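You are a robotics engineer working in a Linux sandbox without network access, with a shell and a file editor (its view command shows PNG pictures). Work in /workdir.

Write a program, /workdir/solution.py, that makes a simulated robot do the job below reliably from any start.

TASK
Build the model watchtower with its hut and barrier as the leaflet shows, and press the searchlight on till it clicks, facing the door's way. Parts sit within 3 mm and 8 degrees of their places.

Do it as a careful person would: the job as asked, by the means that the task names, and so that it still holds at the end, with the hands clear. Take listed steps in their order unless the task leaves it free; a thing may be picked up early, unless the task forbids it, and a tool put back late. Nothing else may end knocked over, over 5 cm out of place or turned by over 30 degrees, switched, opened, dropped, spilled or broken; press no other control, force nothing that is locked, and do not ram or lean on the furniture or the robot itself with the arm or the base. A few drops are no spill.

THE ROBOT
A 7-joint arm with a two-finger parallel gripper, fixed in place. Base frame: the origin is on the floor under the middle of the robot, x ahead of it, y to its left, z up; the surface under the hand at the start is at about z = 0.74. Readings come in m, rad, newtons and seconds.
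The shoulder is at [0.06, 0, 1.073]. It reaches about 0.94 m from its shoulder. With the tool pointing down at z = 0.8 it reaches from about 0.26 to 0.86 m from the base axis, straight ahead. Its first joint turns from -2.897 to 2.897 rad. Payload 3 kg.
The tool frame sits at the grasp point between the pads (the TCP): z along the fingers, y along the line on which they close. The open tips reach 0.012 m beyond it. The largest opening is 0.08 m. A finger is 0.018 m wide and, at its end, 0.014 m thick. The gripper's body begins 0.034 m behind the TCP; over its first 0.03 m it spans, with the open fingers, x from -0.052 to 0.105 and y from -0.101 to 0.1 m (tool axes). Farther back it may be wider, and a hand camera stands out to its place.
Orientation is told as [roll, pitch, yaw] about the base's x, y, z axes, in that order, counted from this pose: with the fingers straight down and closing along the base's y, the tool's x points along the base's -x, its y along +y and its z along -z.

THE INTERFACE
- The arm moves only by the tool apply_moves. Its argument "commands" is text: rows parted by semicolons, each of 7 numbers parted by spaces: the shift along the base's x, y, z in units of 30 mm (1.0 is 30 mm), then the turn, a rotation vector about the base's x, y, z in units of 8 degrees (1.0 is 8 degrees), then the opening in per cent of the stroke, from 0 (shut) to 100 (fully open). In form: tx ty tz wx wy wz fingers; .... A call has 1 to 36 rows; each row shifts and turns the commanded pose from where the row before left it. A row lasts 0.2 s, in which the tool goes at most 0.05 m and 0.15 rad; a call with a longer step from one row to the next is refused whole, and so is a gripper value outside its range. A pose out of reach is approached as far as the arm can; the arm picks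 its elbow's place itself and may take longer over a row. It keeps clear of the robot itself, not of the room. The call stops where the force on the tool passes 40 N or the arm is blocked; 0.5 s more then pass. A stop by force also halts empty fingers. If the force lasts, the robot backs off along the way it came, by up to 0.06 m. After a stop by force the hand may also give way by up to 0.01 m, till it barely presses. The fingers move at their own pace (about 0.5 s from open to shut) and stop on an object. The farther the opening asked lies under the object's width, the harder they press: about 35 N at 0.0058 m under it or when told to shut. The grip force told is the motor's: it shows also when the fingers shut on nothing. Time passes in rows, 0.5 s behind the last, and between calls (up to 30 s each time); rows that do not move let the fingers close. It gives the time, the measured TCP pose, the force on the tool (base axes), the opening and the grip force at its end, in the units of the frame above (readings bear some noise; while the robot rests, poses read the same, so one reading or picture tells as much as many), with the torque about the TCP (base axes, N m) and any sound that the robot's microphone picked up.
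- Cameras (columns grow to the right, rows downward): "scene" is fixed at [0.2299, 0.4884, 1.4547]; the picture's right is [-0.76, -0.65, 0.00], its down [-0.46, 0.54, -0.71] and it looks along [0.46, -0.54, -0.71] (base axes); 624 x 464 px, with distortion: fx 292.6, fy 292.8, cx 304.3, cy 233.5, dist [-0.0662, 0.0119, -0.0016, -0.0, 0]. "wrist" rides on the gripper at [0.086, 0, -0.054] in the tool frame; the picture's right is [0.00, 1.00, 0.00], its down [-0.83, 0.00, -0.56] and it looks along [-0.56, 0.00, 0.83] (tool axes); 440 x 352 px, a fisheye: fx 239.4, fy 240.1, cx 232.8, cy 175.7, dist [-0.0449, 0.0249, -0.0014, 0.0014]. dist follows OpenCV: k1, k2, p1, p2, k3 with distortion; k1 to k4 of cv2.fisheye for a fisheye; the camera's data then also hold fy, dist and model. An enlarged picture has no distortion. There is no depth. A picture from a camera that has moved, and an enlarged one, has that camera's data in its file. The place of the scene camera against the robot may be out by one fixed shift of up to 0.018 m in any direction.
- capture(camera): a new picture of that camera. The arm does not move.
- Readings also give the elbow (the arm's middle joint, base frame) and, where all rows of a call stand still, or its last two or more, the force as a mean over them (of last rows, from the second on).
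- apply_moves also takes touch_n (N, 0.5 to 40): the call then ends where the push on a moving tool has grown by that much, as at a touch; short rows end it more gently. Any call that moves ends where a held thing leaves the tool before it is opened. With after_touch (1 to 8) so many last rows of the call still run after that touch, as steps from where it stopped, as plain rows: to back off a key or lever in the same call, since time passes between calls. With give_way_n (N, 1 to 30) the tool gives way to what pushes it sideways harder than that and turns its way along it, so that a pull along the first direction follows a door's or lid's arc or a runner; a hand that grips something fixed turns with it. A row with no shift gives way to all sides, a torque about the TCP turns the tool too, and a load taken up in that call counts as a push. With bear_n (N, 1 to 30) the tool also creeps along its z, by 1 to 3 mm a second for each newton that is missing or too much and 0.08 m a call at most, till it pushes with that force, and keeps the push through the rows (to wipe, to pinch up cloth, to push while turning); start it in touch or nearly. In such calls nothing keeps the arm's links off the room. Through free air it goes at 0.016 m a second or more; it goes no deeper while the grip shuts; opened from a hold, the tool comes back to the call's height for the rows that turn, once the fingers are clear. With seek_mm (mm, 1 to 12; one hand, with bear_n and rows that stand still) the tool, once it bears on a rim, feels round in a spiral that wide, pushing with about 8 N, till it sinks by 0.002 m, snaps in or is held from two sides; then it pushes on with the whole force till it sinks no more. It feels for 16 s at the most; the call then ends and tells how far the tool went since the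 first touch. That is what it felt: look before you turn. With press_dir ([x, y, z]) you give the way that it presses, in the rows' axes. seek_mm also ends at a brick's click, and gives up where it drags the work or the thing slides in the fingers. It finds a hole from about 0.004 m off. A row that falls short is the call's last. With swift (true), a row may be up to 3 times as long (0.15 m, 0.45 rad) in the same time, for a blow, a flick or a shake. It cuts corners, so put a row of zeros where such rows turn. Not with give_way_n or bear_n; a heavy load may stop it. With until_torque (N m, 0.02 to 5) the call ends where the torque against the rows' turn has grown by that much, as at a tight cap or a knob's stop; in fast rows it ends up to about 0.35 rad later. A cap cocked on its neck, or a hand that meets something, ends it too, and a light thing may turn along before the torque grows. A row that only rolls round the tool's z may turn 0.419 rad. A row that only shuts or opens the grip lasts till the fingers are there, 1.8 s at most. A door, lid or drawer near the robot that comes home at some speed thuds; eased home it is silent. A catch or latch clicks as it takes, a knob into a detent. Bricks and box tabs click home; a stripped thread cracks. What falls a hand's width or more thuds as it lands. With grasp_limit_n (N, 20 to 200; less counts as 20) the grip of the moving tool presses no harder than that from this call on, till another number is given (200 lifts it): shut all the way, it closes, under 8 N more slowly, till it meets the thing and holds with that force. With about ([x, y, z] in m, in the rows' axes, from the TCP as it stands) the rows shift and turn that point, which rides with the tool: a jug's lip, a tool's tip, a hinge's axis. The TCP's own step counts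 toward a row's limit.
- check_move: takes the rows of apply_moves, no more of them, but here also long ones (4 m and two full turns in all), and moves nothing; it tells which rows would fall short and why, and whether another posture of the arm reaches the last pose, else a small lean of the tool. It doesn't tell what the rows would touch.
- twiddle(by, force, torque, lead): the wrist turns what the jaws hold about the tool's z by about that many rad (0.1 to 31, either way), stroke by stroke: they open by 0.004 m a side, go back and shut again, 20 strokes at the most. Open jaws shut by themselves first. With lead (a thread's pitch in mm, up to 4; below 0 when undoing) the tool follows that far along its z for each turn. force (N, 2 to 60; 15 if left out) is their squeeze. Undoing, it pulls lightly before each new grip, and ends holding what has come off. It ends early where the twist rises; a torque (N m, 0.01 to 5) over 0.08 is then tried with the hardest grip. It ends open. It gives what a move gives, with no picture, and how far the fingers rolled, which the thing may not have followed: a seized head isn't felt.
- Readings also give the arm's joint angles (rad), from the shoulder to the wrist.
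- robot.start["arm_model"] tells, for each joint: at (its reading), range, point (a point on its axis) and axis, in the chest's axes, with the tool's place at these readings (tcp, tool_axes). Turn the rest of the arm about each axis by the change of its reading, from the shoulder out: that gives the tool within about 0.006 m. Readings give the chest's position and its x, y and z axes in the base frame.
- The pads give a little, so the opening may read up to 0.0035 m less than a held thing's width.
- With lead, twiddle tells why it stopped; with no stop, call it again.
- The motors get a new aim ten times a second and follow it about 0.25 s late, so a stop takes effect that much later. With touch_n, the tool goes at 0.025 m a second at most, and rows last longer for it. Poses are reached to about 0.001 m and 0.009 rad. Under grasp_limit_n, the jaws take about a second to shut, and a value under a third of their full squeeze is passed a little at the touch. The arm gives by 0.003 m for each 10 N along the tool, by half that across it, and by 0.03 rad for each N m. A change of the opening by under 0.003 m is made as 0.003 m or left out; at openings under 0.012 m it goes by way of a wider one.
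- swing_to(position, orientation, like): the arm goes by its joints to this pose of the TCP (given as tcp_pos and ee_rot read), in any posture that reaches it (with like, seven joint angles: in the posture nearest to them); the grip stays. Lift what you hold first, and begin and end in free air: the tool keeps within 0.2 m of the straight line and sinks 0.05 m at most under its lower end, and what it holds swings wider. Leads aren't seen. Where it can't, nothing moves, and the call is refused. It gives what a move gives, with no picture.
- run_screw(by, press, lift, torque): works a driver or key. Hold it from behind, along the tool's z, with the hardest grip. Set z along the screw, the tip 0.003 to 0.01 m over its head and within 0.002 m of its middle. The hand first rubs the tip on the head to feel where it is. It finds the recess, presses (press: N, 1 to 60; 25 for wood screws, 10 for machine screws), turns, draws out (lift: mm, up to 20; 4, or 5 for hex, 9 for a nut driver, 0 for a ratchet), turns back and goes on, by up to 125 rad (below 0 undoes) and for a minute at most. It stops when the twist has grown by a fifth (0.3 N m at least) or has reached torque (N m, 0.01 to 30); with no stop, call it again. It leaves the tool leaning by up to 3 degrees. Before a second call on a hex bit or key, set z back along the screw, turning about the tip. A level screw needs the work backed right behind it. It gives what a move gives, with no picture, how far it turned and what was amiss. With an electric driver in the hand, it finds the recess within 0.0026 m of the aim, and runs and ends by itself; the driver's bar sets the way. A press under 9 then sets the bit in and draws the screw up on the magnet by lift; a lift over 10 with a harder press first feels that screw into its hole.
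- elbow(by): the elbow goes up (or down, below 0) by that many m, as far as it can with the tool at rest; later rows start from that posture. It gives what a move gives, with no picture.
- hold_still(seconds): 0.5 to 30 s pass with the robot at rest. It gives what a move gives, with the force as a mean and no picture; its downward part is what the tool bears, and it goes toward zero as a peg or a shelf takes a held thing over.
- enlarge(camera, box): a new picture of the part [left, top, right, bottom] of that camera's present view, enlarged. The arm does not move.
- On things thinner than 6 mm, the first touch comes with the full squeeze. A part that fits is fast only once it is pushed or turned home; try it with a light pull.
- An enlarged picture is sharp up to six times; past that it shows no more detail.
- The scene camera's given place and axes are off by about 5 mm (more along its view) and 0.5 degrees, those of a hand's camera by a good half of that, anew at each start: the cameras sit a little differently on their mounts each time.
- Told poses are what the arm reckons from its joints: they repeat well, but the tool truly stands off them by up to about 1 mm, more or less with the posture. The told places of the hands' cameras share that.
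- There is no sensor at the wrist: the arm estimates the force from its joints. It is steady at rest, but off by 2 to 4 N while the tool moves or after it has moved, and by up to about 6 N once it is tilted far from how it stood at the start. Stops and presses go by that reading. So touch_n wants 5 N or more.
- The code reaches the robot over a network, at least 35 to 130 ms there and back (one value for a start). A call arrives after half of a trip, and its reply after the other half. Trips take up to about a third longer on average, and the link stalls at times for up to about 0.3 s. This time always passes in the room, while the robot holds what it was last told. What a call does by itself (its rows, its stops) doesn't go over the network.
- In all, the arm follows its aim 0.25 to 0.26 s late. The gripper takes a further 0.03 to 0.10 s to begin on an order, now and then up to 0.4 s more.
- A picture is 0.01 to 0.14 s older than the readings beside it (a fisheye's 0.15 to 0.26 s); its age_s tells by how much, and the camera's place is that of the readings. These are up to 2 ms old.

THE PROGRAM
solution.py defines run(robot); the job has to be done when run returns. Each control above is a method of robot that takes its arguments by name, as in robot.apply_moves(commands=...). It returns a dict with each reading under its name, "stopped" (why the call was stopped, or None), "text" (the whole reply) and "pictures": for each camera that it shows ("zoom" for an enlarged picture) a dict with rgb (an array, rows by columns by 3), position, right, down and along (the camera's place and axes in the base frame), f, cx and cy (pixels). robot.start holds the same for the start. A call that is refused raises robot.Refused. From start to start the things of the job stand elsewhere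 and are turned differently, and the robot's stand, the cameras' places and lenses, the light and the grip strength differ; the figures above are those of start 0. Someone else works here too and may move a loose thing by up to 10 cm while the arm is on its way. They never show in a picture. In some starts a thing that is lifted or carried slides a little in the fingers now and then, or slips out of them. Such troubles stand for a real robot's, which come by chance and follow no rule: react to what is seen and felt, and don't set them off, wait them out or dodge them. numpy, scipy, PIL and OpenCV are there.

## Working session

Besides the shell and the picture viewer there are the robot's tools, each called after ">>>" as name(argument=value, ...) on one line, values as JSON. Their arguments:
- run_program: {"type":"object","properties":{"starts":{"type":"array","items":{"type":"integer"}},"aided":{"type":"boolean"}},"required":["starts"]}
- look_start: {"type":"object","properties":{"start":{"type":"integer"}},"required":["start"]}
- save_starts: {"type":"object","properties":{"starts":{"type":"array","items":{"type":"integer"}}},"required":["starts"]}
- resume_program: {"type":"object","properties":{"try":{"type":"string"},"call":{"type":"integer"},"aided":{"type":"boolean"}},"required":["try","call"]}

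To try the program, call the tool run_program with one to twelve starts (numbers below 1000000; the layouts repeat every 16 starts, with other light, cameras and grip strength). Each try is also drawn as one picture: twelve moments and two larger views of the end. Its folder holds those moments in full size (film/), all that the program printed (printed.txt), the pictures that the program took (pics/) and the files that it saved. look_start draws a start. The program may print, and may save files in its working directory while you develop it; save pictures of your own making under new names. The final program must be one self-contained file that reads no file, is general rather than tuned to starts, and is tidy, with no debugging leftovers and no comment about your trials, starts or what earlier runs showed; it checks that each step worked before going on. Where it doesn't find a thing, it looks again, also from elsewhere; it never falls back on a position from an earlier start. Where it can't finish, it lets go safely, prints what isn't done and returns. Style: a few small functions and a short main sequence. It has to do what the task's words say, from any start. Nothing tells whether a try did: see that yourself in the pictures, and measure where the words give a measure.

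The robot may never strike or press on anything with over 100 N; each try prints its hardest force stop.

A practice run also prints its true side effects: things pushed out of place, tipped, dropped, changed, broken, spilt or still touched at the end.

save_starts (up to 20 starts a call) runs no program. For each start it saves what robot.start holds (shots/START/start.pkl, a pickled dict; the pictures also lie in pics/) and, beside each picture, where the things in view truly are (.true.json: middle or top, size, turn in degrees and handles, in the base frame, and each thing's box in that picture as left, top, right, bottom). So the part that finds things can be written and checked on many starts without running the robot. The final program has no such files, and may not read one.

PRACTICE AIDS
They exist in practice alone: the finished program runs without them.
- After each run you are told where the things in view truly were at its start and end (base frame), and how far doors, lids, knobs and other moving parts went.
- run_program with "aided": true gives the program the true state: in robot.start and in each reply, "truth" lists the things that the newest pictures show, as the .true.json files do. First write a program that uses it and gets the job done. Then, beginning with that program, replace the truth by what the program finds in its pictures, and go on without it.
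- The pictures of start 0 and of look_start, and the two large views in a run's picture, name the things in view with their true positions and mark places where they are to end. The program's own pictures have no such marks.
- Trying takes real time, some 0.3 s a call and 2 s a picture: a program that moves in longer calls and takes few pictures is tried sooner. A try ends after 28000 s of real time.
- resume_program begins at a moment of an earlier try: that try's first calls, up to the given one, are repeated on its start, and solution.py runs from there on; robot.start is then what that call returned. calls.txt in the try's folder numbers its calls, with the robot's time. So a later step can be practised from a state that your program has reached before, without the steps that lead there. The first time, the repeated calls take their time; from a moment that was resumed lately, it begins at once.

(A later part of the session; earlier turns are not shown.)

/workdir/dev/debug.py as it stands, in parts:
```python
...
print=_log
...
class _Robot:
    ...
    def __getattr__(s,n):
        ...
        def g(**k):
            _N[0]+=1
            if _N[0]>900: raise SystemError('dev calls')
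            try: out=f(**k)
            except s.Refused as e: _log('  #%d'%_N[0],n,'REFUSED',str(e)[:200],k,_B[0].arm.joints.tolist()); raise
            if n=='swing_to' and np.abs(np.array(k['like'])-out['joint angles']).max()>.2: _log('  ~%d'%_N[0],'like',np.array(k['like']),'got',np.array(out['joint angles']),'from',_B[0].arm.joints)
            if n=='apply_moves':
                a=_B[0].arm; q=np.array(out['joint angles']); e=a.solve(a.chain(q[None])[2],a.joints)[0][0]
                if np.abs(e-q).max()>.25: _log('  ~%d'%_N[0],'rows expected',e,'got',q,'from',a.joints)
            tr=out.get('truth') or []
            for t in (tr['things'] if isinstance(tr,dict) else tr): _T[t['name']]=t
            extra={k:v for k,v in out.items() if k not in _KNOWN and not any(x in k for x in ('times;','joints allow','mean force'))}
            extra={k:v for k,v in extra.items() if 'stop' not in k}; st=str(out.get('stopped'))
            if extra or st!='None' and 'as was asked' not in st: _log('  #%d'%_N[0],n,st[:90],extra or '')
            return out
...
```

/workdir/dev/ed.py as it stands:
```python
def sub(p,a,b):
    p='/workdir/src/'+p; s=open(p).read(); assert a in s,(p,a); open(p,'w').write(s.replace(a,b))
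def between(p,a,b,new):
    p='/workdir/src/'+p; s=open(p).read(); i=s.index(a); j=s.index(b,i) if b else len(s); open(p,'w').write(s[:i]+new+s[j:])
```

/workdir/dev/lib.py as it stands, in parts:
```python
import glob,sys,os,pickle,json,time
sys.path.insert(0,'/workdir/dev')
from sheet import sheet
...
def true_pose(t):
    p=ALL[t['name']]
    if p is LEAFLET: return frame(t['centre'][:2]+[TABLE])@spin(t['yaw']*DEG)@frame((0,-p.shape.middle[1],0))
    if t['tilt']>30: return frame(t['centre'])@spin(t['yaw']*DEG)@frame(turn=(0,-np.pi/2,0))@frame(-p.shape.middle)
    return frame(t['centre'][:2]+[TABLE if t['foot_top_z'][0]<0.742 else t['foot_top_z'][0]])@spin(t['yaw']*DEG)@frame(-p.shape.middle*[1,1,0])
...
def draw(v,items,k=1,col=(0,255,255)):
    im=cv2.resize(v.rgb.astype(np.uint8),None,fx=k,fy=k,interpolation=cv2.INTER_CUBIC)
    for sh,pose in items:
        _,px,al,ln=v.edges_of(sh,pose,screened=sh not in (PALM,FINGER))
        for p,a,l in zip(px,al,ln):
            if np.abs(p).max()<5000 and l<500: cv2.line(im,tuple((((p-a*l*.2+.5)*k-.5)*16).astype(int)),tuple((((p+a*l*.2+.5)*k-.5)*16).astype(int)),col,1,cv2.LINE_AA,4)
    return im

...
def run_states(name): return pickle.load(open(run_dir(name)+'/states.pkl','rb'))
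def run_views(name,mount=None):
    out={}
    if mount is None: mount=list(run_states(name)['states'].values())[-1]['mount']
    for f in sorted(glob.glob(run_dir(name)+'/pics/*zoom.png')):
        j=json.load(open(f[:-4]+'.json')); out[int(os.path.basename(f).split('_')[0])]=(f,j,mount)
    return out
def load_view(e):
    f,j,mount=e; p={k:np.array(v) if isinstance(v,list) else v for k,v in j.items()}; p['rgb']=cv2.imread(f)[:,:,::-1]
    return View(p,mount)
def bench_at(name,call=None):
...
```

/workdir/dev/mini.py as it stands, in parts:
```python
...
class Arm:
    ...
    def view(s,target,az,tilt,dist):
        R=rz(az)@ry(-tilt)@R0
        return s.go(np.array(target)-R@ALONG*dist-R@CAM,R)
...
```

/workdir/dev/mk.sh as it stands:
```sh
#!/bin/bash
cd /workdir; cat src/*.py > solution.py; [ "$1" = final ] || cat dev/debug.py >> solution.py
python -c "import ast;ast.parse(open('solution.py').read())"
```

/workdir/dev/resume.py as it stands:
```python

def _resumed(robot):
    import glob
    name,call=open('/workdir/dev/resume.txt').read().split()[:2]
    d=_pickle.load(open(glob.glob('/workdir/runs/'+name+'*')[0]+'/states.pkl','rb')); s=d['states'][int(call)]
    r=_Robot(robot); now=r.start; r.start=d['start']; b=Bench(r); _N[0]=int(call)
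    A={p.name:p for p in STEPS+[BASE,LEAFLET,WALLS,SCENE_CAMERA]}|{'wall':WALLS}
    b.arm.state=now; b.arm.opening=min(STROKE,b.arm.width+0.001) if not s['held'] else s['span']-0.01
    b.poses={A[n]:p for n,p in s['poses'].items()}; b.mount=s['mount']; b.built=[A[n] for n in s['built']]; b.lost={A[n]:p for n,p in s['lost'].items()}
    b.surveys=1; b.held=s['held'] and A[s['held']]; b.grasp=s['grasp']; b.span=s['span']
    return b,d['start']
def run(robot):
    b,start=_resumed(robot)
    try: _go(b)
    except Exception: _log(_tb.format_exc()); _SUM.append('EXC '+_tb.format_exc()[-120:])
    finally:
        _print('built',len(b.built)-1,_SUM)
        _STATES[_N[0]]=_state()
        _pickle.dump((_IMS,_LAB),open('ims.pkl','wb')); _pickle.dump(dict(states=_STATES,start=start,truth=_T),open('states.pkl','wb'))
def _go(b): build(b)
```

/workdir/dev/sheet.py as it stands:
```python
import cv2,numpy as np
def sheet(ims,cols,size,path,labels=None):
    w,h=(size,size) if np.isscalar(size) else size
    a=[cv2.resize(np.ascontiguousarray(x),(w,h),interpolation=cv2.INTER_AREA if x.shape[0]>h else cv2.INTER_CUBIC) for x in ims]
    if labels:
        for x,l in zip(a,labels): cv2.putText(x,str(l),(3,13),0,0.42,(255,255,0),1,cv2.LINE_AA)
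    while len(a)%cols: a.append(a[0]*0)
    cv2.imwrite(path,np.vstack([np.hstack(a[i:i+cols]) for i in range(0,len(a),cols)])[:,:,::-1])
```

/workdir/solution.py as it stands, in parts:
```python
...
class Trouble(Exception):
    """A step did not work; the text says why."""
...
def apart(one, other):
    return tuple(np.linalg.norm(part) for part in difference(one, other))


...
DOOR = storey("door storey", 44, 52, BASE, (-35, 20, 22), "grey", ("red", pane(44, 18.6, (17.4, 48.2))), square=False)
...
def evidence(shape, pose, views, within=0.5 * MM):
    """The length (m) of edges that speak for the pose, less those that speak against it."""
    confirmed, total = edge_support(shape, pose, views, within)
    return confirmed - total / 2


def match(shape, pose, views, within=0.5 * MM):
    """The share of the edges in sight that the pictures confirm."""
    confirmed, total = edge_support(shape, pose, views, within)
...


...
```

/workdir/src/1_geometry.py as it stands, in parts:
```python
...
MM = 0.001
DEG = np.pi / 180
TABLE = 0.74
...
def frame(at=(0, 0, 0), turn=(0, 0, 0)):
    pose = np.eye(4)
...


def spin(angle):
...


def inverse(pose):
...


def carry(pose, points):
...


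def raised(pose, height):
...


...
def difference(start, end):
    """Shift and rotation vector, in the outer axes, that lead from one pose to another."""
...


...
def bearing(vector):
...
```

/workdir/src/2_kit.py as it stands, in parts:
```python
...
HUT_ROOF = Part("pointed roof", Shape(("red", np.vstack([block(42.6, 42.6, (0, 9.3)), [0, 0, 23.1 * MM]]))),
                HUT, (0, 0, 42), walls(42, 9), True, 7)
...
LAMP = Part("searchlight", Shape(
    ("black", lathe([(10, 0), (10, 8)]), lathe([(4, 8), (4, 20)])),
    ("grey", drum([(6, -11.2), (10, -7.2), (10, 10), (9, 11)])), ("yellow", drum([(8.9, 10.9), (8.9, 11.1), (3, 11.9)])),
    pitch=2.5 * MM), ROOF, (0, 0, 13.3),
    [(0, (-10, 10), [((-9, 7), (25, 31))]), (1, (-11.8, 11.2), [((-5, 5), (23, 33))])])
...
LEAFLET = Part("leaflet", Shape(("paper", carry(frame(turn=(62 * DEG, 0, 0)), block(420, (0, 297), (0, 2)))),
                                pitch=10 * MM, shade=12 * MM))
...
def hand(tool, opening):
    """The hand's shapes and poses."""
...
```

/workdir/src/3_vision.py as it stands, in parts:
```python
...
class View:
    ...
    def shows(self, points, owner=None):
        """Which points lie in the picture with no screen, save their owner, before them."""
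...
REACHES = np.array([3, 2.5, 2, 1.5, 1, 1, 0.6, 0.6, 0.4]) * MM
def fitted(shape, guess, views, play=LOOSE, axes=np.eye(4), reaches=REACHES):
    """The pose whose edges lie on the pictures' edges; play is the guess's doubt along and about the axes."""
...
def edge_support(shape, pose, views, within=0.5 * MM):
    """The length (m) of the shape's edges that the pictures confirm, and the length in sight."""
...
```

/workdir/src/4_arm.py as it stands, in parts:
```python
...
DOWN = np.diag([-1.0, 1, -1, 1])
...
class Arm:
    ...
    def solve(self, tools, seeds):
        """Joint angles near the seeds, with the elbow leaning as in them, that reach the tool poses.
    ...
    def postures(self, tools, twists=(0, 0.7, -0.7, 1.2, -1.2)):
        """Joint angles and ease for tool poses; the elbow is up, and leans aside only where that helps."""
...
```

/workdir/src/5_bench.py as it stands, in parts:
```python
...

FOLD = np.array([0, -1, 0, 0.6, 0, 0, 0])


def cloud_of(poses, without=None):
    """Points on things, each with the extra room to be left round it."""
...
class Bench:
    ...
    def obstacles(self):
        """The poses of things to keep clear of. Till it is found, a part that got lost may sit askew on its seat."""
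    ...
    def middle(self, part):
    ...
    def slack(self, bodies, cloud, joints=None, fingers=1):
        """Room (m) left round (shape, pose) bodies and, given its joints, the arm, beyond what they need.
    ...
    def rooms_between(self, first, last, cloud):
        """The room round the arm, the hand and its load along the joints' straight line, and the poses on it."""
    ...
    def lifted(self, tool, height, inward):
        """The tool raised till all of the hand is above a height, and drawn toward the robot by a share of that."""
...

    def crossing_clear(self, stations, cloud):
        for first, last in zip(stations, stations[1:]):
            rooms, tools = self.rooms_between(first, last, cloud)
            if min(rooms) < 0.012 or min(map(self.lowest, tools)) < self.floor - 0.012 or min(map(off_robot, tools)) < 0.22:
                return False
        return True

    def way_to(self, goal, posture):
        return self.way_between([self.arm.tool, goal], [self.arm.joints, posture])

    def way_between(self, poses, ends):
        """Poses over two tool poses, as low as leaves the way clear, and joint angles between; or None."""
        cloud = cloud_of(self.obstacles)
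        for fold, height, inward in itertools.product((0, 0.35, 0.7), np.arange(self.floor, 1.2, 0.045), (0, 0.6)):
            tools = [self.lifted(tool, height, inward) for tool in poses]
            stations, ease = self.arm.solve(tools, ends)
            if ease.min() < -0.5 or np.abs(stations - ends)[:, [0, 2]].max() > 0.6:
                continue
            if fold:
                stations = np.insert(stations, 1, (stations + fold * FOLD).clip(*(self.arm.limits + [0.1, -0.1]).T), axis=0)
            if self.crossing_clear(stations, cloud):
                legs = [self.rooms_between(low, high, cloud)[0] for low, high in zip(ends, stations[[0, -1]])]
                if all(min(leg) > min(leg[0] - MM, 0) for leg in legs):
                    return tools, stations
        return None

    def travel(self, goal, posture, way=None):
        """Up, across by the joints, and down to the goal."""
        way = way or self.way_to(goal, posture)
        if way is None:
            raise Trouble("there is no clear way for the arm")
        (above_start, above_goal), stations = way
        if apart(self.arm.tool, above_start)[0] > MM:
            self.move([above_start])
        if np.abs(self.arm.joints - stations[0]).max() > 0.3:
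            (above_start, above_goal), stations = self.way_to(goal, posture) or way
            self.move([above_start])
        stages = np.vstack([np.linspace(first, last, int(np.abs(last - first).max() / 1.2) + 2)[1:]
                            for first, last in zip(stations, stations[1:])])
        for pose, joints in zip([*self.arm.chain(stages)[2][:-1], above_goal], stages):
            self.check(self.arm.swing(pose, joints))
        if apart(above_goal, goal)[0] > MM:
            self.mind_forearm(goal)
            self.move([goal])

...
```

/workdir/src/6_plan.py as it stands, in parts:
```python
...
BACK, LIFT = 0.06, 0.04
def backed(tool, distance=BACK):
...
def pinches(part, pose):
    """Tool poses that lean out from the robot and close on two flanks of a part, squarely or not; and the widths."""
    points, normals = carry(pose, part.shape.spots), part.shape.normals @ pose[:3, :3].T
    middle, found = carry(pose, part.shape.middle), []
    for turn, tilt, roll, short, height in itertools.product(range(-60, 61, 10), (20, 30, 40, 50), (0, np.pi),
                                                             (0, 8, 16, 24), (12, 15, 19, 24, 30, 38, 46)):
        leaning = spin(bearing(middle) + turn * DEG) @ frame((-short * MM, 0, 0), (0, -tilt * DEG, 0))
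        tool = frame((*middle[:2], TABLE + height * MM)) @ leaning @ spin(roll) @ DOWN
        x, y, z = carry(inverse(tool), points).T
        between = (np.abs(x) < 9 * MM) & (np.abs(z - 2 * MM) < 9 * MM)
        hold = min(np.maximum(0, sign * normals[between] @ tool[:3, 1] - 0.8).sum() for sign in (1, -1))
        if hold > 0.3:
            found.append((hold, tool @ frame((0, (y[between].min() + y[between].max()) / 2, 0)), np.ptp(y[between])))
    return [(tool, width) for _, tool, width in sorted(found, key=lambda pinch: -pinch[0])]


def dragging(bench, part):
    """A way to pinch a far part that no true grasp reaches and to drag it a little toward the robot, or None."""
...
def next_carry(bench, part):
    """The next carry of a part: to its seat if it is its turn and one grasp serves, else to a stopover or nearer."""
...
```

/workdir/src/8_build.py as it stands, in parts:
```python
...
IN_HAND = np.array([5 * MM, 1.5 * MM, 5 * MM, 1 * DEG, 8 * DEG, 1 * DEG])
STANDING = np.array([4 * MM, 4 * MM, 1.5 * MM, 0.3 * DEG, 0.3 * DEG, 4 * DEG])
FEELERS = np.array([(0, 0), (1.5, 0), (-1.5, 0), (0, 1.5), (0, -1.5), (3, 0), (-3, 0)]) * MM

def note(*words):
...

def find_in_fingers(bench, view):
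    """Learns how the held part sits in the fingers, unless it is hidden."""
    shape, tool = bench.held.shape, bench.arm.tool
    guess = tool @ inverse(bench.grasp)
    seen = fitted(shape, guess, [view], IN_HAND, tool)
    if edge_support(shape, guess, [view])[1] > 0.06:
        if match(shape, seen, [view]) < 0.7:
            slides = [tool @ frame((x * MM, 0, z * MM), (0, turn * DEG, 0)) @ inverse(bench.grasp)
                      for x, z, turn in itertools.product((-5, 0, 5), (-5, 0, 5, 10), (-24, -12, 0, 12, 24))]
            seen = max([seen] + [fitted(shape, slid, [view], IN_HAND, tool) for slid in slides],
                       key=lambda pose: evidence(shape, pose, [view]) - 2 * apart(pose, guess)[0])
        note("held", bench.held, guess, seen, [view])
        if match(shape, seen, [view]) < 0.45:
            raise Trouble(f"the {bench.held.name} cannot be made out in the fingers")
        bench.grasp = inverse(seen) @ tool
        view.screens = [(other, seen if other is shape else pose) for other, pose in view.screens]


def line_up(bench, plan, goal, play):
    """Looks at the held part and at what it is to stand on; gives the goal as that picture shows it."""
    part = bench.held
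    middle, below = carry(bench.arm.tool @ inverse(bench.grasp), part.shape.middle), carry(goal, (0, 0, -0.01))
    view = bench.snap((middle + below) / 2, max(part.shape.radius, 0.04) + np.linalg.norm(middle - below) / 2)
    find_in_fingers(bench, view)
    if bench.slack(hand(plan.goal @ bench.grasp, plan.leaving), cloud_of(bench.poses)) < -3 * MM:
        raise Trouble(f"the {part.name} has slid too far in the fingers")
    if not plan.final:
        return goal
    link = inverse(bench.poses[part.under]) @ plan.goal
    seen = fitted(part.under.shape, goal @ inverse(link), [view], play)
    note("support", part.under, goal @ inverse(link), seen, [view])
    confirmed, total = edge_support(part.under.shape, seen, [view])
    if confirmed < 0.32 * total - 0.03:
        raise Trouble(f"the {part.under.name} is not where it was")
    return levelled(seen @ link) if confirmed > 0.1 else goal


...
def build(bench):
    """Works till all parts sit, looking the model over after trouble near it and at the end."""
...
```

```bash
cd /workdir && cat > dev/q10.py <<'E'
from lib import *
import lib
b=bench_at('021_start106',174); b.surveys=1; P=HUT_ROOF
print(b.poses[LEAFLET][:3,3],bearing(b.poses[LEAFLET][:,0])/DEG)
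found=pinches(P,b.poses[P]); joints,ease=b.arm.postures([t for t,_ in found])
rows=collections.defaultdict(list)
for (t,w),j,e in zip(found,joints,ease):
    r={p.name:round(b.slack(hand(t,w+.014),cloud_of({p:q}),j)/MM,1) for p,q in b.obstacles.items() if p in (LEAFLET,LAMP)}
    rows[round(bearing(t[:,2])/DEG),round(np.arccos(-t[2,2])/DEG)].append((round(e,2),round((t[2,3]-TABLE)/MM),round(w/MM),*map(float,r.values())))
for k in sorted(rows): print(k,sorted(rows[k],key=lambda r:-min(r[3:])-100*(r[0]>.02))[:2])
V=run_views('021_start106')
ks=[k for k in V if load_view(V[k]).shows(b.poses[P][None,:3,3])[0]]; print(ks)
sheet([draw(load_view(V[k]),[(LEAFLET.shape,b.poses[LEAFLET])]) for k in ks[:8]],4,390,'/workdir/tmp_ims.png',ks)
E
OMP_NUM_THREADS=1 python dev/q10.py | sed 's/np.float64//g'
```

```text
[0.84 0.26 0.74] -89.66974434874567
(-62, 20) [((0.07), 15, 48, -25.3, -0.9), ((0.08), 15, 48, -25.3, -0.9)]
(-62, 30) [((0.21), 15, 48, -28.5, -1.4), ((0.22), 15, 48, -28.5, -1.4)]
(-62, 40) [((0.29), 12, 49, -32.0, -18.6), ((0.29), 12, 49, -32.0, -4.5)]
(-62, 50) [((0.28), 12, 48, -32.9, -4.1), ((0.29), 15, 47, -33.6, -1.1)]
(-52, 20) [((0.22), 12, 54, -25.1, -3.9), ((0.22), 12, 54, -25.1, -3.9)]
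(-52, 30) [((0.38), 15, 51, -31.8, -1.4), ((0.38), 15, 51, -31.8, -1.4)]
(-52, 40) [((0.42), 12, 54, -32.7, -18.6), ((0.43), 12, 54, -32.7, -4.5)]
(-52, 50) [((0.45), 12, 54, -33.7, -4.1), ((0.31), 15, 51, -35.7, -33.8)]
(-12, 20) [((0.35), 12, 51, -32.1, -3.9), ((0.35), 12, 51, -32.1, -3.9)]
(-12, 30) [((0.25), 15, 51, -30.0, -1.4), ((0.25), 15, 51, -30.0, -1.4)]
(-12, 40) [((0.32), 15, 51, -26.5, -15.6), ((0.32), 15, 51, -26.5, -1.5)]
(-12, 50) [((0.3), 12, 51, -24.6, -4.1), ((0.29), 15, 51, -28.8, -3.5)]
(-2, 20) [((0.28), 12, 45, -15.8, -3.9), ((0.28), 12, 45, -15.8, -3.9)]
(-2, 30) [((0.34), 15, 47, -15.3, -1.4), ((0.34), 15, 47, -15.3, -1.4)]
(-2, 40) [((0.24), 15, 46, -9.6, -1.5), ((0.24), 12, 47, -11.6, -4.5)]
(-2, 50) [((0.14), 15, 46, -5.7, -8.4), ((0.14), 12, 47, -6.0, -11.0)]
(8, 20) [((0.3), 12, 43, -3.9, -3.9), ((0.35), 12, 43, -3.9, -3.9)]
(8, 30) [((0.24), 12, 44, -4.4, -4.4), ((0.32), 12, 44, -4.4, -4.4)]
(8, 40) [((0.14), 15, 43, -1.5, -1.5), ((0.14), 19, 43, -2.5, 2.5)]
(8, 50) [((0.31), 15, 44, -1.1, -1.1), ((0.35), 15, 43, -1.1, -1.1)]
(18, 20) [((0.37), 15, 44, -0.9, -0.9), ((0.27), 15, 44, -0.9, -0.9)]
(18, 30) [((0.35), 15, 43, -1.4, -1.4), ((0.31), 15, 43, -1.4, -1.4)]
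(18, 40) [((0.28), 15, 43, -1.5, -1.5), ((0.28), 15, 44, -1.5, -1.5)]
(18, 50) [((0.29), 15, 43, -1.1, -1.1), ((0.3), 15, 44, -1.1, -1.1)]
(28, 20) [((0.39), 15, 47, -0.9, -0.9), ((0.46), 15, 46, -0.9, -0.9)]
(28, 30) [((0.27), 15, 47, -1.4, -1.4), ((0.23), 15, 47, -1.4, -1.4)]
(28, 40) [((0.21), 15, 46, -1.5, -1.5), ((0.22), 15, 46, -1.5, -1.5)]
(28, 50) [((0.25), 15, 46, -1.1, -1.1), ((0.24), 15, 45, -1.1, -1.1)]
(38, 20) [((0.43), 15, 49, -0.9, -0.9), ((0.16), 15, 49, -0.9, -0.9)]
(38, 30) [((0.4), 15, 49, -1.4, -1.4), ((0.2), 15, 49, -1.4, -1.4)]
(38, 40) [((0.36), 15, 49, -1.5, -1.5), ((0.38), 12, 52, -4.5, -4.5)]
(38, 50) [((0.4), 15, 49, -1.1, -1.1), ((0.41), 12, 52, -4.1, -4.1)]
[1, 5, 11, 99, 134, 136, 140, 200]
```

View /workdir/tmp_ims.png

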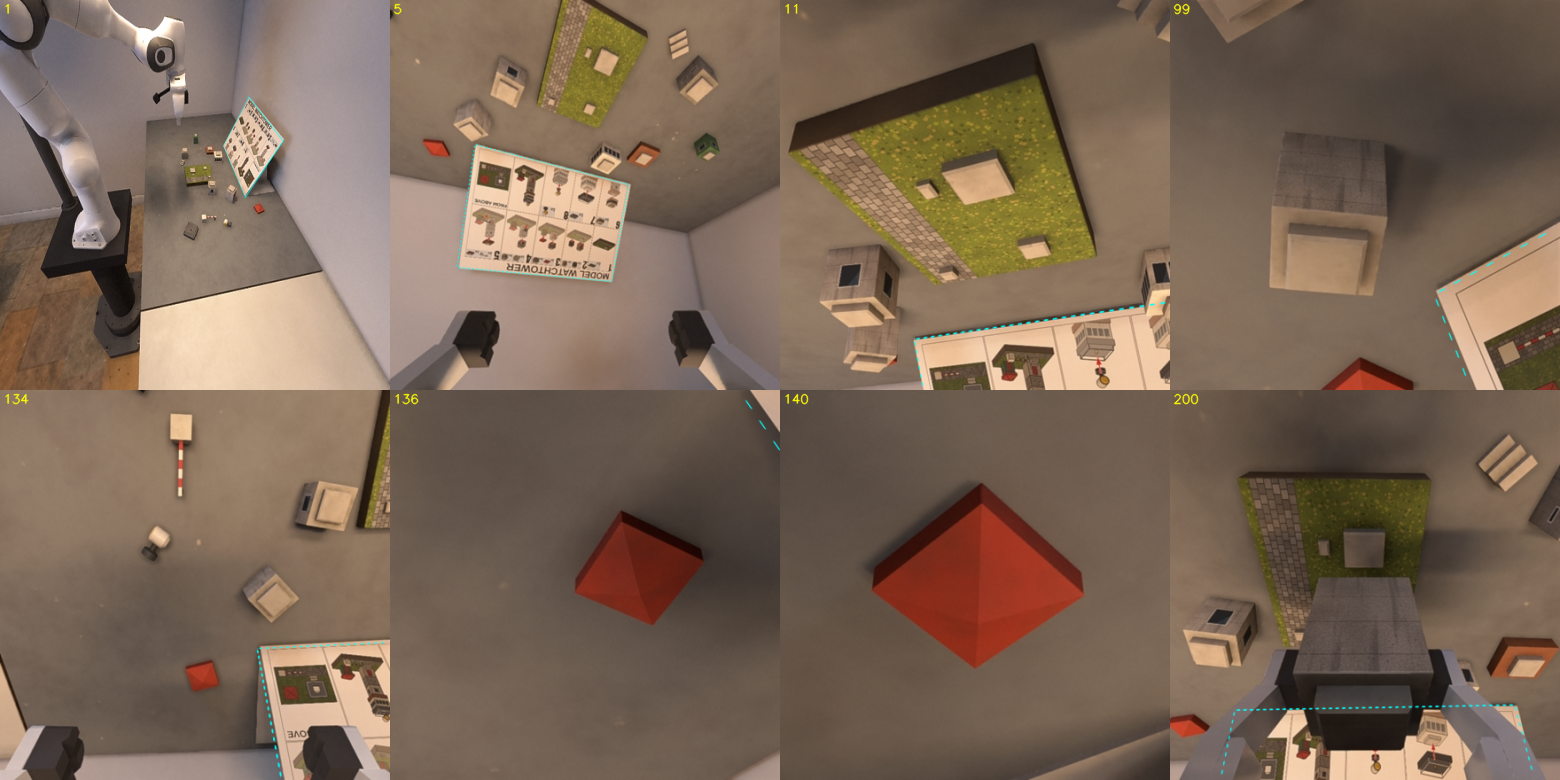

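```bash
cd /workdir && cat > dev/q11.py <<'E'
from lib import *
for n in sorted(glob.glob('/workdir/runs/019_*')+glob.glob('/workdir/runs/02[01]_*')):
    n=os.path.basename(n); b=bench_at(n); lt=true_pose(run_states(n)['truth']['leaflet'])@frame((0,-.0235,0)); V=run_views(n)
    ks=[k for k in V if k<12]; vs=[load_view(V[k]) for k in ks[1:]]
    v=max(vs,key=lambda v:edge_support(LEAFLET.shape,b.poses[LEAFLET],[v],.005)[0])
    p=fitted(LEAFLET.shape,b.poses[LEAFLET],[v],reaches=5*REACHES)
    out=[]
    for q in (b.poses[LEAFLET],p):
        s,t=difference(lt,q); out+=[s/MM@lt[:3,:3],'%.2f'%(t[2]/DEG)]
    print(n,*out)
E
OMP_NUM_THREADS=1 python dev/q11.py; cut -c1-210 runs/021_start97/log.txt | grep -v " aim \| support " | sed -n '/^6[12][0-9] .*plan searchl/,/^670/p'
```

```text
019_start54 [ 2.33  5.63 -1.2 ] -0.29 [ 1.45  0.42 -1.51] 0.01
019_start64 [6.23 1.47 0.1 ] 0.21 [-0.79  2.59  0.26] 0.36
019_start66 [2.65 0.92 0.91] 0.25 [2.64 0.31 3.27] -0.11
019_start68 [-0.49  6.18  1.19] -0.04 [-1.41 -1.63  3.64] -0.72
020_start56 [ 0.7  -0.14  2.05] 0.16 [-0.93 -1.94  3.78] 0.20
020_start57 [-0.91  0.84  1.09] -0.77 [ 3.26 -2.03  2.8 ] -0.74
020_start82 [-0.71 -1.4   1.46] -0.42 [-0.74  2.64  2.21] -0.34
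020_start84 [5.34 0.44 2.44] 0.46 [ 2.98 -1.36  3.86] -0.13
021_start101 [ 1.86 -1.59  2.04] -0.10 [ 0.97 -0.92  3.48] -0.18
021_start103 [ 4.68 -2.24 -0.31] -0.59 [ 4.19  4.68 -0.1 ] 0.05
021_start106 [1.08 1.95 2.33] -0.67 [-2.05 -2.04  4.11] -0.77
021_start97 [-3.01  1.56  0.7 ] -0.70 [0.54 3.03 1.08] -0.13
021_start98 [-0.44  0.43  2.97] -0.69 [ 0.4  -2.44  5.54] -0.71
021_start99 [-0.4   1.32  0.22] 0.07 [-0.6   0.66  0.48] -0.11
618 891s plan searchlight STOP grasp [ 9.  -0.3 35. ] z[-0.9  0.  -0.5] x[-0.5  0.   0.9] span23 open39/39 goal[573.5  30.  741.1] up1.0 j3 0.0/0.0 cpu161
623 904s take searchlight [-0.4  0.1  0.1] [-0.2 -0.4  0.4] m0.87/0.22 [ 431.7 -625.5  750.3] T[ 432 -624  750] y-7 t90
626 910s grip -0.8 36.3 [1.6, 0.1, 1.7]
634 927s TROUBLE there is no clear way for the arm
Trying anew: there is no clear way for the arm.
644 940s plan searchlight STOP grasp [ 9.  -0.3 35. ] z[-0.9  0.  -0.5] x[-0.5  0.   0.9] span23 open39/39 goal[573.5  30.  741.1] up1.0 j3 0.0/0.0 cpu173
649 953s take searchlight [-0.5 -0.2  0.2] [ 0.1 -0.6  0.5] m0.86/0.22 [ 431.9 -627.   750.5] T[ 433 -626  750] y-8 t90
652 960s grip -0.8 35.3 [3.1, -0.2, 0.9]
660 976s TROUBLE there is no clear way for the arm
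Trying anew: there is no clear way for the arm.
670 989s plan searchlight STOP grasp [ 7.5 -0.3 36.5] z[-0.6  0.  -0.8] x[ 0.8 -0.  -0.6] span23 open39/39 goal[573.5  30.  741.1] up1.0 j3 0.0/0.0 cpu184
```

```bash
cd /workdir && cat > dev/q12.py <<'E'
from lib import *
import lib
b=bench_at('021_start97',618); b.surveys=1
def fp(bench,part): yield np.array([.5735,.03,.74])
lib.free_places=fp
plan=next_carry(b,LAMP); print(plan.postures,plan.grasp[:3,3],plan.grasp[:3,2])
src=b.poses.pop(LAMP); b.held=LAMP; b.grasp=plan.grasp
cloud=cloud_of(b.obstacles)
for h in (.01,.003):
    tools=[raised(src@plan.grasp,LIFT),backed(raised(plan.goal,h)@plan.grasp)]; ends=b.arm.solve(tools,plan.postures)[0]
    w=b.way_between(tools,ends); print(h,w and ([t[:3,3] for t in w[0]],w[1]))
print(ends)
for fold, height, inward in itertools.product((0, 0.35, 0.7), np.arange(b.floor, 1.2, 0.045), (0, 0.6)):
    ts=[b.lifted(t,height,inward) for t in tools]; st,ease=b.arm.solve(ts,ends); d=np.abs(st-ends)[:,[0,2]].max()
    if fold: st=np.insert(st,1,(st+fold*FOLD).clip(*(b.arm.limits+[.1,-.1]).T),axis=0)
    R=[b.rooms_between(a,c,cloud) for a,c in zip(st,st[1:])]
    print(fold,'%.2f'%height,inward,ease,'d%.2f'%d,'room %.3f low %.3f off %.2f'%(min(min(r[0]) for r in R),min(min(map(b.lowest,r[1])) for r in R),min(min(map(off_robot,r[1])) for r in R)),[round(min(b.rooms_between(lo,hi,cloud)[0]),3) for lo,hi in zip(ends,st[[0,-1]])])
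E
OMP_NUM_THREADS=1 python dev/q12.py | sed 's/np.float64//g' | head -48
```

```text
(array([-0.98,  0.93,  0.  ,  1.54, -0.91,  0.6 ,  1.8 ]), array([0.06, 1.09, 0.  , 1.22, 0.  , 1.88, 0.  ])) [ 0.01 -0.    0.04] [-0.87  0.   -0.5 ]
0.01 ([array([ 0.35, -0.48,  1.06]), array([0.48, 0.03, 1.08])], array([[-0.94, -0.03,  0.  ,  2.22, -0.67,  0.82,  1.53],
       [ 0.06,  0.3 ,  0.  ,  1.72,  0.01,  2.17,  0.01]]))
0.003 ([array([ 0.35, -0.48,  1.06]), array([0.47, 0.02, 1.08])], array([[-0.94, -0.03,  0.  ,  2.22, -0.67,  0.82,  1.53],
       [ 0.06,  0.29, -0.  ,  1.74,  0.01,  2.16,  0.01]]))
[[-0.96  0.83  0.    1.61 -0.87  0.62  1.77]
 [ 0.06  1.32  0.    0.68  0.    2.19  0.  ]]
0 0.81 0 [0.36 0.21] d0.00 room -0.043 low 0.772 off 0.64 [(0.038), (0.032)]
0 0.81 0.6 [0.31 0.53] d0.00 room -0.045 low 0.773 off 0.61 [(0.038), (0.032)]
0 0.86 0 [0.42 0.23] d0.01 room -0.017 low 0.817 off 0.64 [(0.038), (0.032)]
0 0.86 0.6 [0.33 0.75] d0.00 room -0.034 low 0.818 off 0.58 [(0.038), (0.032)]
0 0.91 0 [0.48 0.2 ] d0.02 room -0.018 low 0.862 off 0.64 [(0.029), (0.032)]
0 0.91 0.6 [0.37 0.91] d0.00 room -0.034 low 0.863 off 0.56 [(0.037), (0.032)]
0 0.95 0 [0.55 0.09] d0.02 room -0.003 low 0.907 off 0.64 [(0.014), (0.032)]
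0 0.95 0.6 [0.42 1.03] d0.01 room -0.032 low 0.907 off 0.53 [(0.027), (0.032)]
0 1.00 0 [ 0.61 -1.  ] d0.03 room 0.006 low 0.953 off 0.63 [(0.006), (0.032)]
0 1.00 0.6 [0.48 1.02] d0.02 room -0.009 low 0.951 off 0.50 [(0.016), (0.032)]
0 1.04 0 [ 0.66 -1.  ] d0.04 room 0.004 low 0.991 off 0.61 [(0.004), (0.032)]
0 1.04 0.6 [0.55 0.96] d0.03 room 0.016 low 0.996 off 0.48 [(0.008), (0.032)]
0 1.09 0 [ 0.72 -1.  ] d0.05 room 0.007 low 1.043 off 0.60 [(0.005), (0.032)]
0 1.09 0.6 [0.62 0.89] d0.04 room 0.012 low 1.040 off 0.45 [(0.004), (0.032)]
0 1.13 0 [ 0.77 -1.  ] d0.05 room 0.010 low 1.083 off 0.59 [(0.005), (0.032)]
0 1.13 0.6 [0.68 0.81] d0.06 room -0.007 low 1.084 off 0.42 [(-0.007), (0.032)]
0 1.18 0 [ 0.8 -1. ] d0.06 room 0.014 low 1.120 off 0.58 [(0.003), (0.032)]
0 1.18 0.6 [0.74 0.72] d0.07 room -0.014 low 1.129 off 0.39 [(-0.02), (0.032)]
0.35 0.81 0 [0.36 0.21] d0.00 room 0.002 low 0.815 off 0.64 [(0.038), (0.032)]
0.35 0.81 0.6 [0.31 0.53] d0.00 room -0.011 low 0.815 off 0.60 [(0.038), (0.032)]
0.35 0.86 0 [0.42 0.23] d0.01 room 0.002 low 0.860 off 0.63 [(0.038), (0.032)]
0.35 0.86 0.6 [0.33 0.75] d0.00 room -0.007 low 0.860 off 0.56 [(0.038), (0.032)]
0.35 0.91 0 [0.48 0.2 ] d0.02 room -0.005 low 0.905 off 0.62 [(0.029), (0.032)]
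0.35 0.91 0.6 [0.37 0.91] d0.00 room 0.008 low 0.905 off 0.52 [(0.037), (0.032)]
0.35 0.95 0 [0.55 0.09] d0.02 room -0.003 low 0.950 off 0.61 [(0.014), (0.032)]
0.35 0.95 0.6 [0.42 1.03] d0.01 room 0.012 low 0.950 off 0.48 [(0.027), (0.032)]
0.35 1.00 0 [ 0.61 -1.  ] d0.03 room -0.003 low 0.994 off 0.60 [(0.006), (0.032)]
0.35 1.00 0.6 [0.48 1.02] d0.02 room 0.013 low 0.995 off 0.44 [(0.016), (0.032)]
0.35 1.04 0 [ 0.66 -1.  ] d0.04 room -0.011 low 1.032 off 0.56 [(0.004), (0.032)]
0.35 1.04 0.6 [0.55 0.96] d0.03 room 0.004 low 1.040 off 0.41 [(0.008), (0.032)]
0.35 1.09 0 [ 0.72 -1.  ] d0.05 room -0.007 low 1.075 off 0.57 [(0.005), (0.032)]
0.35 1.09 0.6 [0.62 0.89] d0.04 room -0.000 low 1.085 off 0.37 [(0.004), (0.032)]
0.35 1.13 0 [ 0.77 -1.  ] d0.05 room -0.015 low 1.112 off 0.54 [(0.005), (0.032)]
0.35 1.13 0.6 [0.68 0.81] d0.06 room -0.007 low 1.130 off 0.34 [(-0.007), (0.032)]
0.35 1.18 0 [ 0.8 -1. ] d0.06 room -0.020 low 1.148 off 0.52 [(0.003), (0.032)]
0.35 1.18 0.6 [0.74 0.72] d0.07 room -0.014 low 1.173 off 0.30 [(-0.02), (0.032)]
0.7 0.81 0 [0.36 0.21] d0.00 room -0.012 low 0.815 off 0.60 [(0.038), (0.032)]
0.7 0.81 0.6 [0.31 0.53] d0.00 room -0.008 low 0.815 off 0.56 [(0.038), (0.032)]
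0.7 0.86 0 [0.42 0.23] d0.01 room -0.010 low 0.860 off 0.58 [(0.038), (0.032)]
0.7 0.86 0.6 [0.33 0.75] d0.00 room 0.001 low 0.860 off 0.50 [(0.038), (0.032)]
0.7 0.91 0 [0.48 0.2 ] d0.02 room -0.016 low 0.905 off 0.56 [(0.029), (0.032)]
```

```bash
cd /workdir && cat > tmp/e.py <<'E'
import sys; sys.path.insert(0,'/workdir/dev')
from ed import *
between('6_plan.py','    for turn, tilt, roll, short, height in itertools','        x, y, z = carry(inverse(tool)','''    for turn, tilt, roll, short, rise in itertools.product(range(-60, 61, 10), (20, 30, 40, 50), (0, np.pi),
                                                           (0, 8, 16, 24), (17, 20, 25, 31, 38, 46)):
        leaning = spin(bearing(middle) + turn * DEG) @ frame((-short * MM, 0, 0), (0, -tilt * DEG, 0))
        tool = frame((*middle[:2], TABLE + rise * MM)) @ leaning @ spin(roll) @ DOWN
''')
sub('5_bench.py','''    def crossing_clear(self, stations, cloud):
        for first, last in zip(stations, stations[1:]):
            rooms, tools = self.rooms_between(first, last, cloud)
            if min(rooms) < 0.012 or''','''    def crossing_clear(self, stations, cloud, room):
        for first, last in zip(stations, stations[1:]):
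            rooms, tools = self.rooms_between(first, last, cloud)
            if min(rooms) < room or''')
sub('5_bench.py','''    def way_to(self, goal, posture):
        return self.way_between([self.arm.tool, goal], [self.arm.joints, posture])

    def way_between(self, poses, ends):''','''    def way_to(self, goal, posture, room=ROOMY):
        return self.way_between([self.arm.tool, goal], [self.arm.joints, posture], room)

    def way_between(self, poses, ends, room=ROOMY):''')
sub('5_bench.py','self.crossing_clear(stations, cloud):','self.crossing_clear(stations, cloud, room):')
sub('5_bench.py','way = way or self.way_to(goal, posture)\n','way = way or self.way_to(goal, posture) or self.way_to(goal, posture, TIGHT)\n')
sub('5_bench.py','FOLD = np.array([0, -1, 0, 0.6, 0, 0, 0])\n','FOLD = np.array([0, -1, 0, 0.6, 0, 0, 0])\nROOMY, TIGHT = 12 * MM, 4 * MM\n')
E
python tmp/e.py; cat > dev/q10.py <<'E'
from lib import *
b=bench_at('021_start106',174); b.surveys=1; P=HUT_ROOF
t=time.time(); p=dragging(b,P); print(p,time.time()-t)
E
OMP_NUM_THREADS=1 python dev/q10.py; for s in 98 99; do cut -c1-210 runs/021_start$s/log.txt | grep "plan.*\(STOP\|DRAG\)\|TROUBLE"; done; cut -c1-200 runs/021_start103/log.txt | sed -n '/^664 .*plan/,/^704/p'
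```

```text
Carry(grasp=array([[ 0.64,  0.08,  0.76, -0.01],
       [ 0.05, -1.  ,  0.06, -0.  ],
       [ 0.77, -0.  , -0.64,  0.02],
       [ 0.  ,  0.  ,  0.  ,  1.  ]]), span=np.float64(0.0434264367814286), family=np.int64(-2), goal=array([[ 0.97, -0.23,  0.  ,  0.83],
       [ 0.23,  0.97,  0.  , -0.03],
       [-0.  , -0.  ,  1.  ,  0.74],
       [ 0.  ,  0.  ,  0.  ,  1.  ]]), taking=np.float64(0.0574264367814286), leaving=np.float64(0.0574264367814286), postures=(array([ 0.27,  1.23, -0.43,  1.17,  1.98,  0.44,  1.32]), array([ 0.35,  1.06, -0.46,  1.49,  2.2 ,  0.51,  1.07])), final=False, dragged=True) 0.261258602142334
112 194s plan railed roof STOP grasp [-9.   0.  19.5] z[ 0.3 -0.  -0.9] x[ 0.9 -0.   0.3] span58 open74/74 goal[499.2 297.3 743.3] up1.0 j3 0.0/-0.6 cpu55
136 243s plan searchlight DRAG grasp [ 8.8 -0.2 18.9] z[-0.9  0.5  0.2] x[-0.5 -0.8 -0.3] span42 open56/56 goal[740.8 450.8 750.3] up-0.0 j3 0.0/0.0 cpu60
157 278s plan searchlight DRAG grasp [ 9.  -0.3 18.9] z[-0.9  0.3  0. ] x[-0.3 -0.9 -0.1] span40 open54/54 goal[691.3 420.7 750. ] up0.0 j3 0.0/0.0 cpu65
328 565s TROUBLE the tower ledge left the fingers
404 708s plan searchlight STOP grasp [ 9.  -0.3 26. ] z[-0.9  0.   0.3] x[-0.3  0.  -0.9] span23 open39/39 goal[238.2 537.6 753.3] up0.0 j3 0.0/0.0 cpu204
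428 773s plan searchlight STOP grasp [ 7.5 -0.3 36.5] z[-0.6  0.  -0.8] x[ 0.8 -0.  -0.6] span23 open39/39 goal[499.  297.6 743.3] up1.0 j3 0.0/0.0 cpu213
189 331s plan door stair STOP grasp [ 0. -1. 18.] z[ 0.  -0.3 -0.9] x[-0.   0.9 -0.3] span24 open40/40 goal[ 420.7 -286.8  740.9] up1.0 j3 0.0/-1.0 cpu68
368 640s plan searchlight STOP grasp [ 7.5 -0.3 36.5] z[-0.6  0.  -0.8] x[ 0.8 -0.  -0.6] span23 open39/39 goal[ 538.5 -209.7  740.9] up1.0 j3 0.0/0.0 cpu120
664 947s plan striped barrier FINAL grasp [ 3.7  0.  25.2] z[-0.6  0.  -0.8] x[-0.8  0.   0.6] span22 open38/38 goal[532.1 -45.3 762. ] up1.0 j3 -0.0/-0.0 cpu186
669 964s take striped barrier [ 0.5 -0.9 -0.2] [-0.   0.   0.4] m0.94/0.38 [ 700.3 -250.1  751.9] T[ 699 -249  752] y-125 t0
672 970s grip -0.7 40.6 [1.1, 0.4, 1.5]
676 974s held striped barrier [-0.1 -2.1 -0.4] [-0.3 -0.4  0.3] m0.76/0.35
676 974s support tower base [ 0.8  0.6 -0.4] [-0.1  0.   0.3] m0.82/1.24 [517.4  29.1 754.7] T[516  29 755] y-44 t0
678 978s held striped barrier [-0.1  0.1  0.9] [-0.1  0.2  0.1] m0.76/0.34
678 978s support tower base [-0.2  0.3  0.1] [-0.  -0.  -0.1] m0.78/0.49 [517.3  29.4 754.9] T[516  29 755] y-44 t0
678 978s aim [ 0.  -0.1  0.1] [ 0.  -0.3 -0.2]
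679 980s down T [ 0.3 -0.2  8.2] [-0.   0.3  0.2] [-0.6, 1.6, -0.2]
681 981s held striped barrier [ 0.1 -0.  -0. ] [-0.2 -0.  -0. ] m0.77/0.34
681 981s support tower base [-0.1 -0.1  0.1] [-0.   0.   0.1] m0.76/0.47 [517.2  29.3 754.9] T[516  29 755] y-44 t0
681 981s aim [ 1.  -1.2  0. ] [ 0.2 -0.3 -0.1]
682 982s down T [ 0.1 -0.   8.1] [-0.  -0.2  0. ] [-0.5, 0.5, -0.8]
684 984s held striped barrier [-0.1 -0.1 -1.4] [-0.   0.3  0.1] m0.75/0.35
684 984s support tower base [ 0.1 -0.   0. ] [-0.   0.   0.1] m0.77/0.45 [517.3  29.3 755. ] T[516  29 755] y-44 t0
684 984s aim [-1.8  2.5  1.4] [ 0.  -0.1 -0. ]
685 986s down T [0.7 0.  6.6] [-0.   0.1  0. ] [-1.7, 0.9, -0.2]
687 987s held striped barrier [-4.5  4.8  9.2] [ 8.   8.5 -0.4] m0.77/0.31
687 987s support tower base [-0.3  0.4  0.1] [-0.   0.  -0.2] m0.81/0.48 [517.   29.7 755.1] T[516  29 755] y-44 t0
687 987s aim [ 2.8 -2.  -7.5] [-8.  -8.6  0.2]
688 990s down T [-2.6  1.6 14.8] [ 3.8  3.7 -0.3] [-1.4, 1.8, -0.7]
692 994s held striped barrier [-0.  -0.3 -0.5] [ 0.3  0.3 -0.1] m0.65/0.38
692 994s support tower base [ 0.7  0.7 -1.4] [-0.2 -0.   0.1] m0.77/1.20 [517.3  29.2 753.7] T[516  29 755] y-44 t0
696 1002s held striped barrier [-3.2  3.1  1.4] [ 1.4  1.4 -0.2] m0.68/0.38
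696 1002s support tower base [-0.1  1.1 -0.8] [-0.1  0.   0.2] m0.81/1.19 [516.5  29.6 754.3] T[516  29 755] y-44 t0
704 1022s TROUBLE the striped barrier does not go down
```

```bash
cd /workdir && cat dev/ims.py; python dev/ims.py 021_start103 "held striped"
```

```text
import sys,pickle,glob
sys.path.insert(0,'/workdir/dev')
from sheet import sheet
d=sorted(glob.glob('/workdir/runs/'+sys.argv[1]+'*'))[0]
I,L=pickle.load(open(d+'/ims.pkl','rb'))
import cv2; I=[cv2.imdecode(x,1) for x in I]
sel=[i for i,l in enumerate(L) if len(sys.argv)<3 or any(k in l for k in sys.argv[2].split(','))]
if len(sys.argv)>3: sel=sel[eval('slice(%s)'%sys.argv[3])]
n=len(sel); cols=min(n,6 if n>12 else 4 if n>6 else 3)
sheet([I[i] for i in sel],cols,min(450,1500//cols),'/workdir/tmp_ims.png',[L[i] for i in sel])
print(n)
9
```

View /workdir/tmp_ims.png

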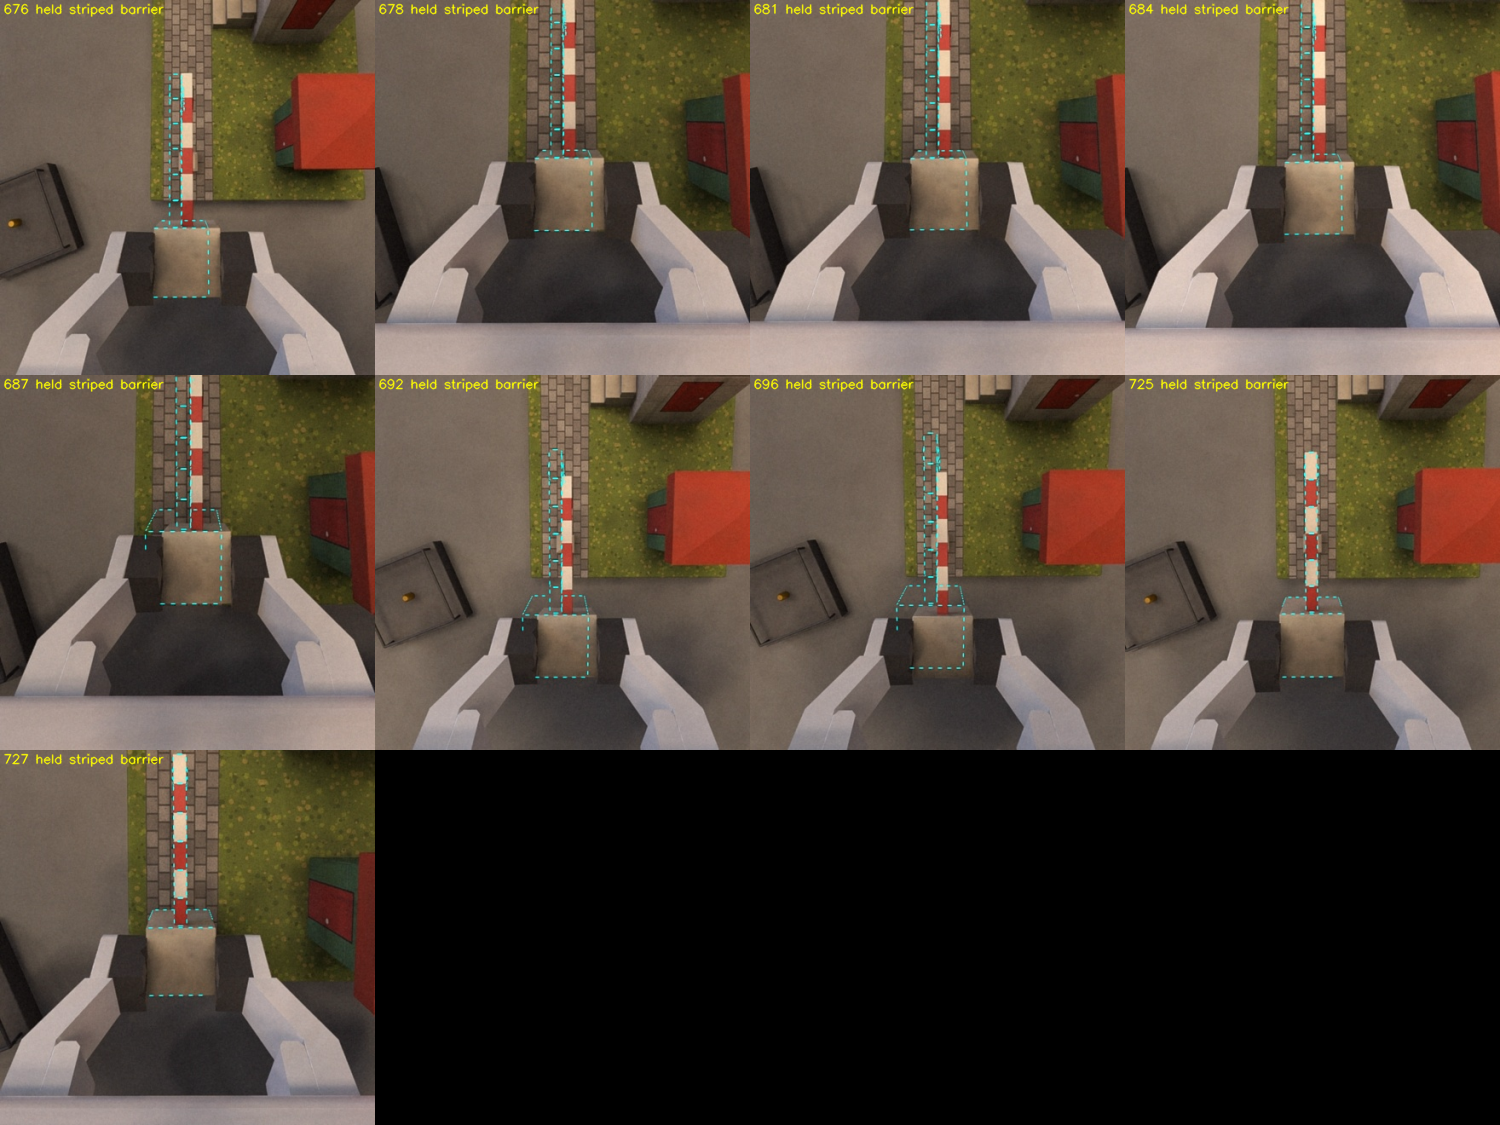

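```bash
cd /workdir && cat > tmp/e.py <<'E'
import sys; sys.path.insert(0,'/workdir/dev')
from ed import *
between('8_build.py','def find_in_fingers(','def line_up(','''def find_in_fingers(bench, view):
    """Learns how the held part sits in the fingers, unless it is hidden; if it seems to have slid, searches wider."""
    shape, tool = bench.held.shape, bench.arm.tool
    guess, fits = tool @ inverse(bench.grasp), []
    if edge_support(shape, guess, [view])[1] < 0.06:
        return
    for slides in (SIDEWAYS, SLIDES):
        fits += [fitted(shape, tool @ slide @ inverse(bench.grasp), [view], IN_HAND, tool) for slide in slides]
        seen = max(fits, key=lambda pose: evidence(shape, pose, [view]) - 2 * apart(pose, guess)[0])
        if match(shape, seen, [view]) > 0.7:
            break
    note("held", bench.held, guess, seen, [view])
    if match(shape, seen, [view]) < 0.45:
        raise Trouble(f"the {bench.held.name} cannot be made out in the fingers")
    bench.grasp = inverse(seen) @ tool
    view.screens = [(other, seen if other is shape else pose) for other, pose in view.screens]


''')
sub('8_build.py','FEELERS = ','''SIDEWAYS = [frame((0, y * MM, 0)) for y in (0, -3, 3)]
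SLIDES = [frame((x * MM, 0, z * MM), (0, turn * DEG, 0))
          for x, z, turn in itertools.product((-5, 0, 5), (-5, 0, 5, 10), (-24, -12, 0, 12, 24))]
FEELERS = ''')
E
python tmp/e.py; cat > dev/x_door.py <<'E'

def _go(b):
    b.built.remove(DOOR); build(b)
E
echo "021_start103 565" > dev/resume.txt; dev/mk.sh; sed -i 's/_N\[0\]>900/_N[0]>1200/' dev/debug.py; dev/mk.sh; cat dev/resume.py dev/x_door.py >> solution.py; grep -c . solution.py
```

```text
1461
```

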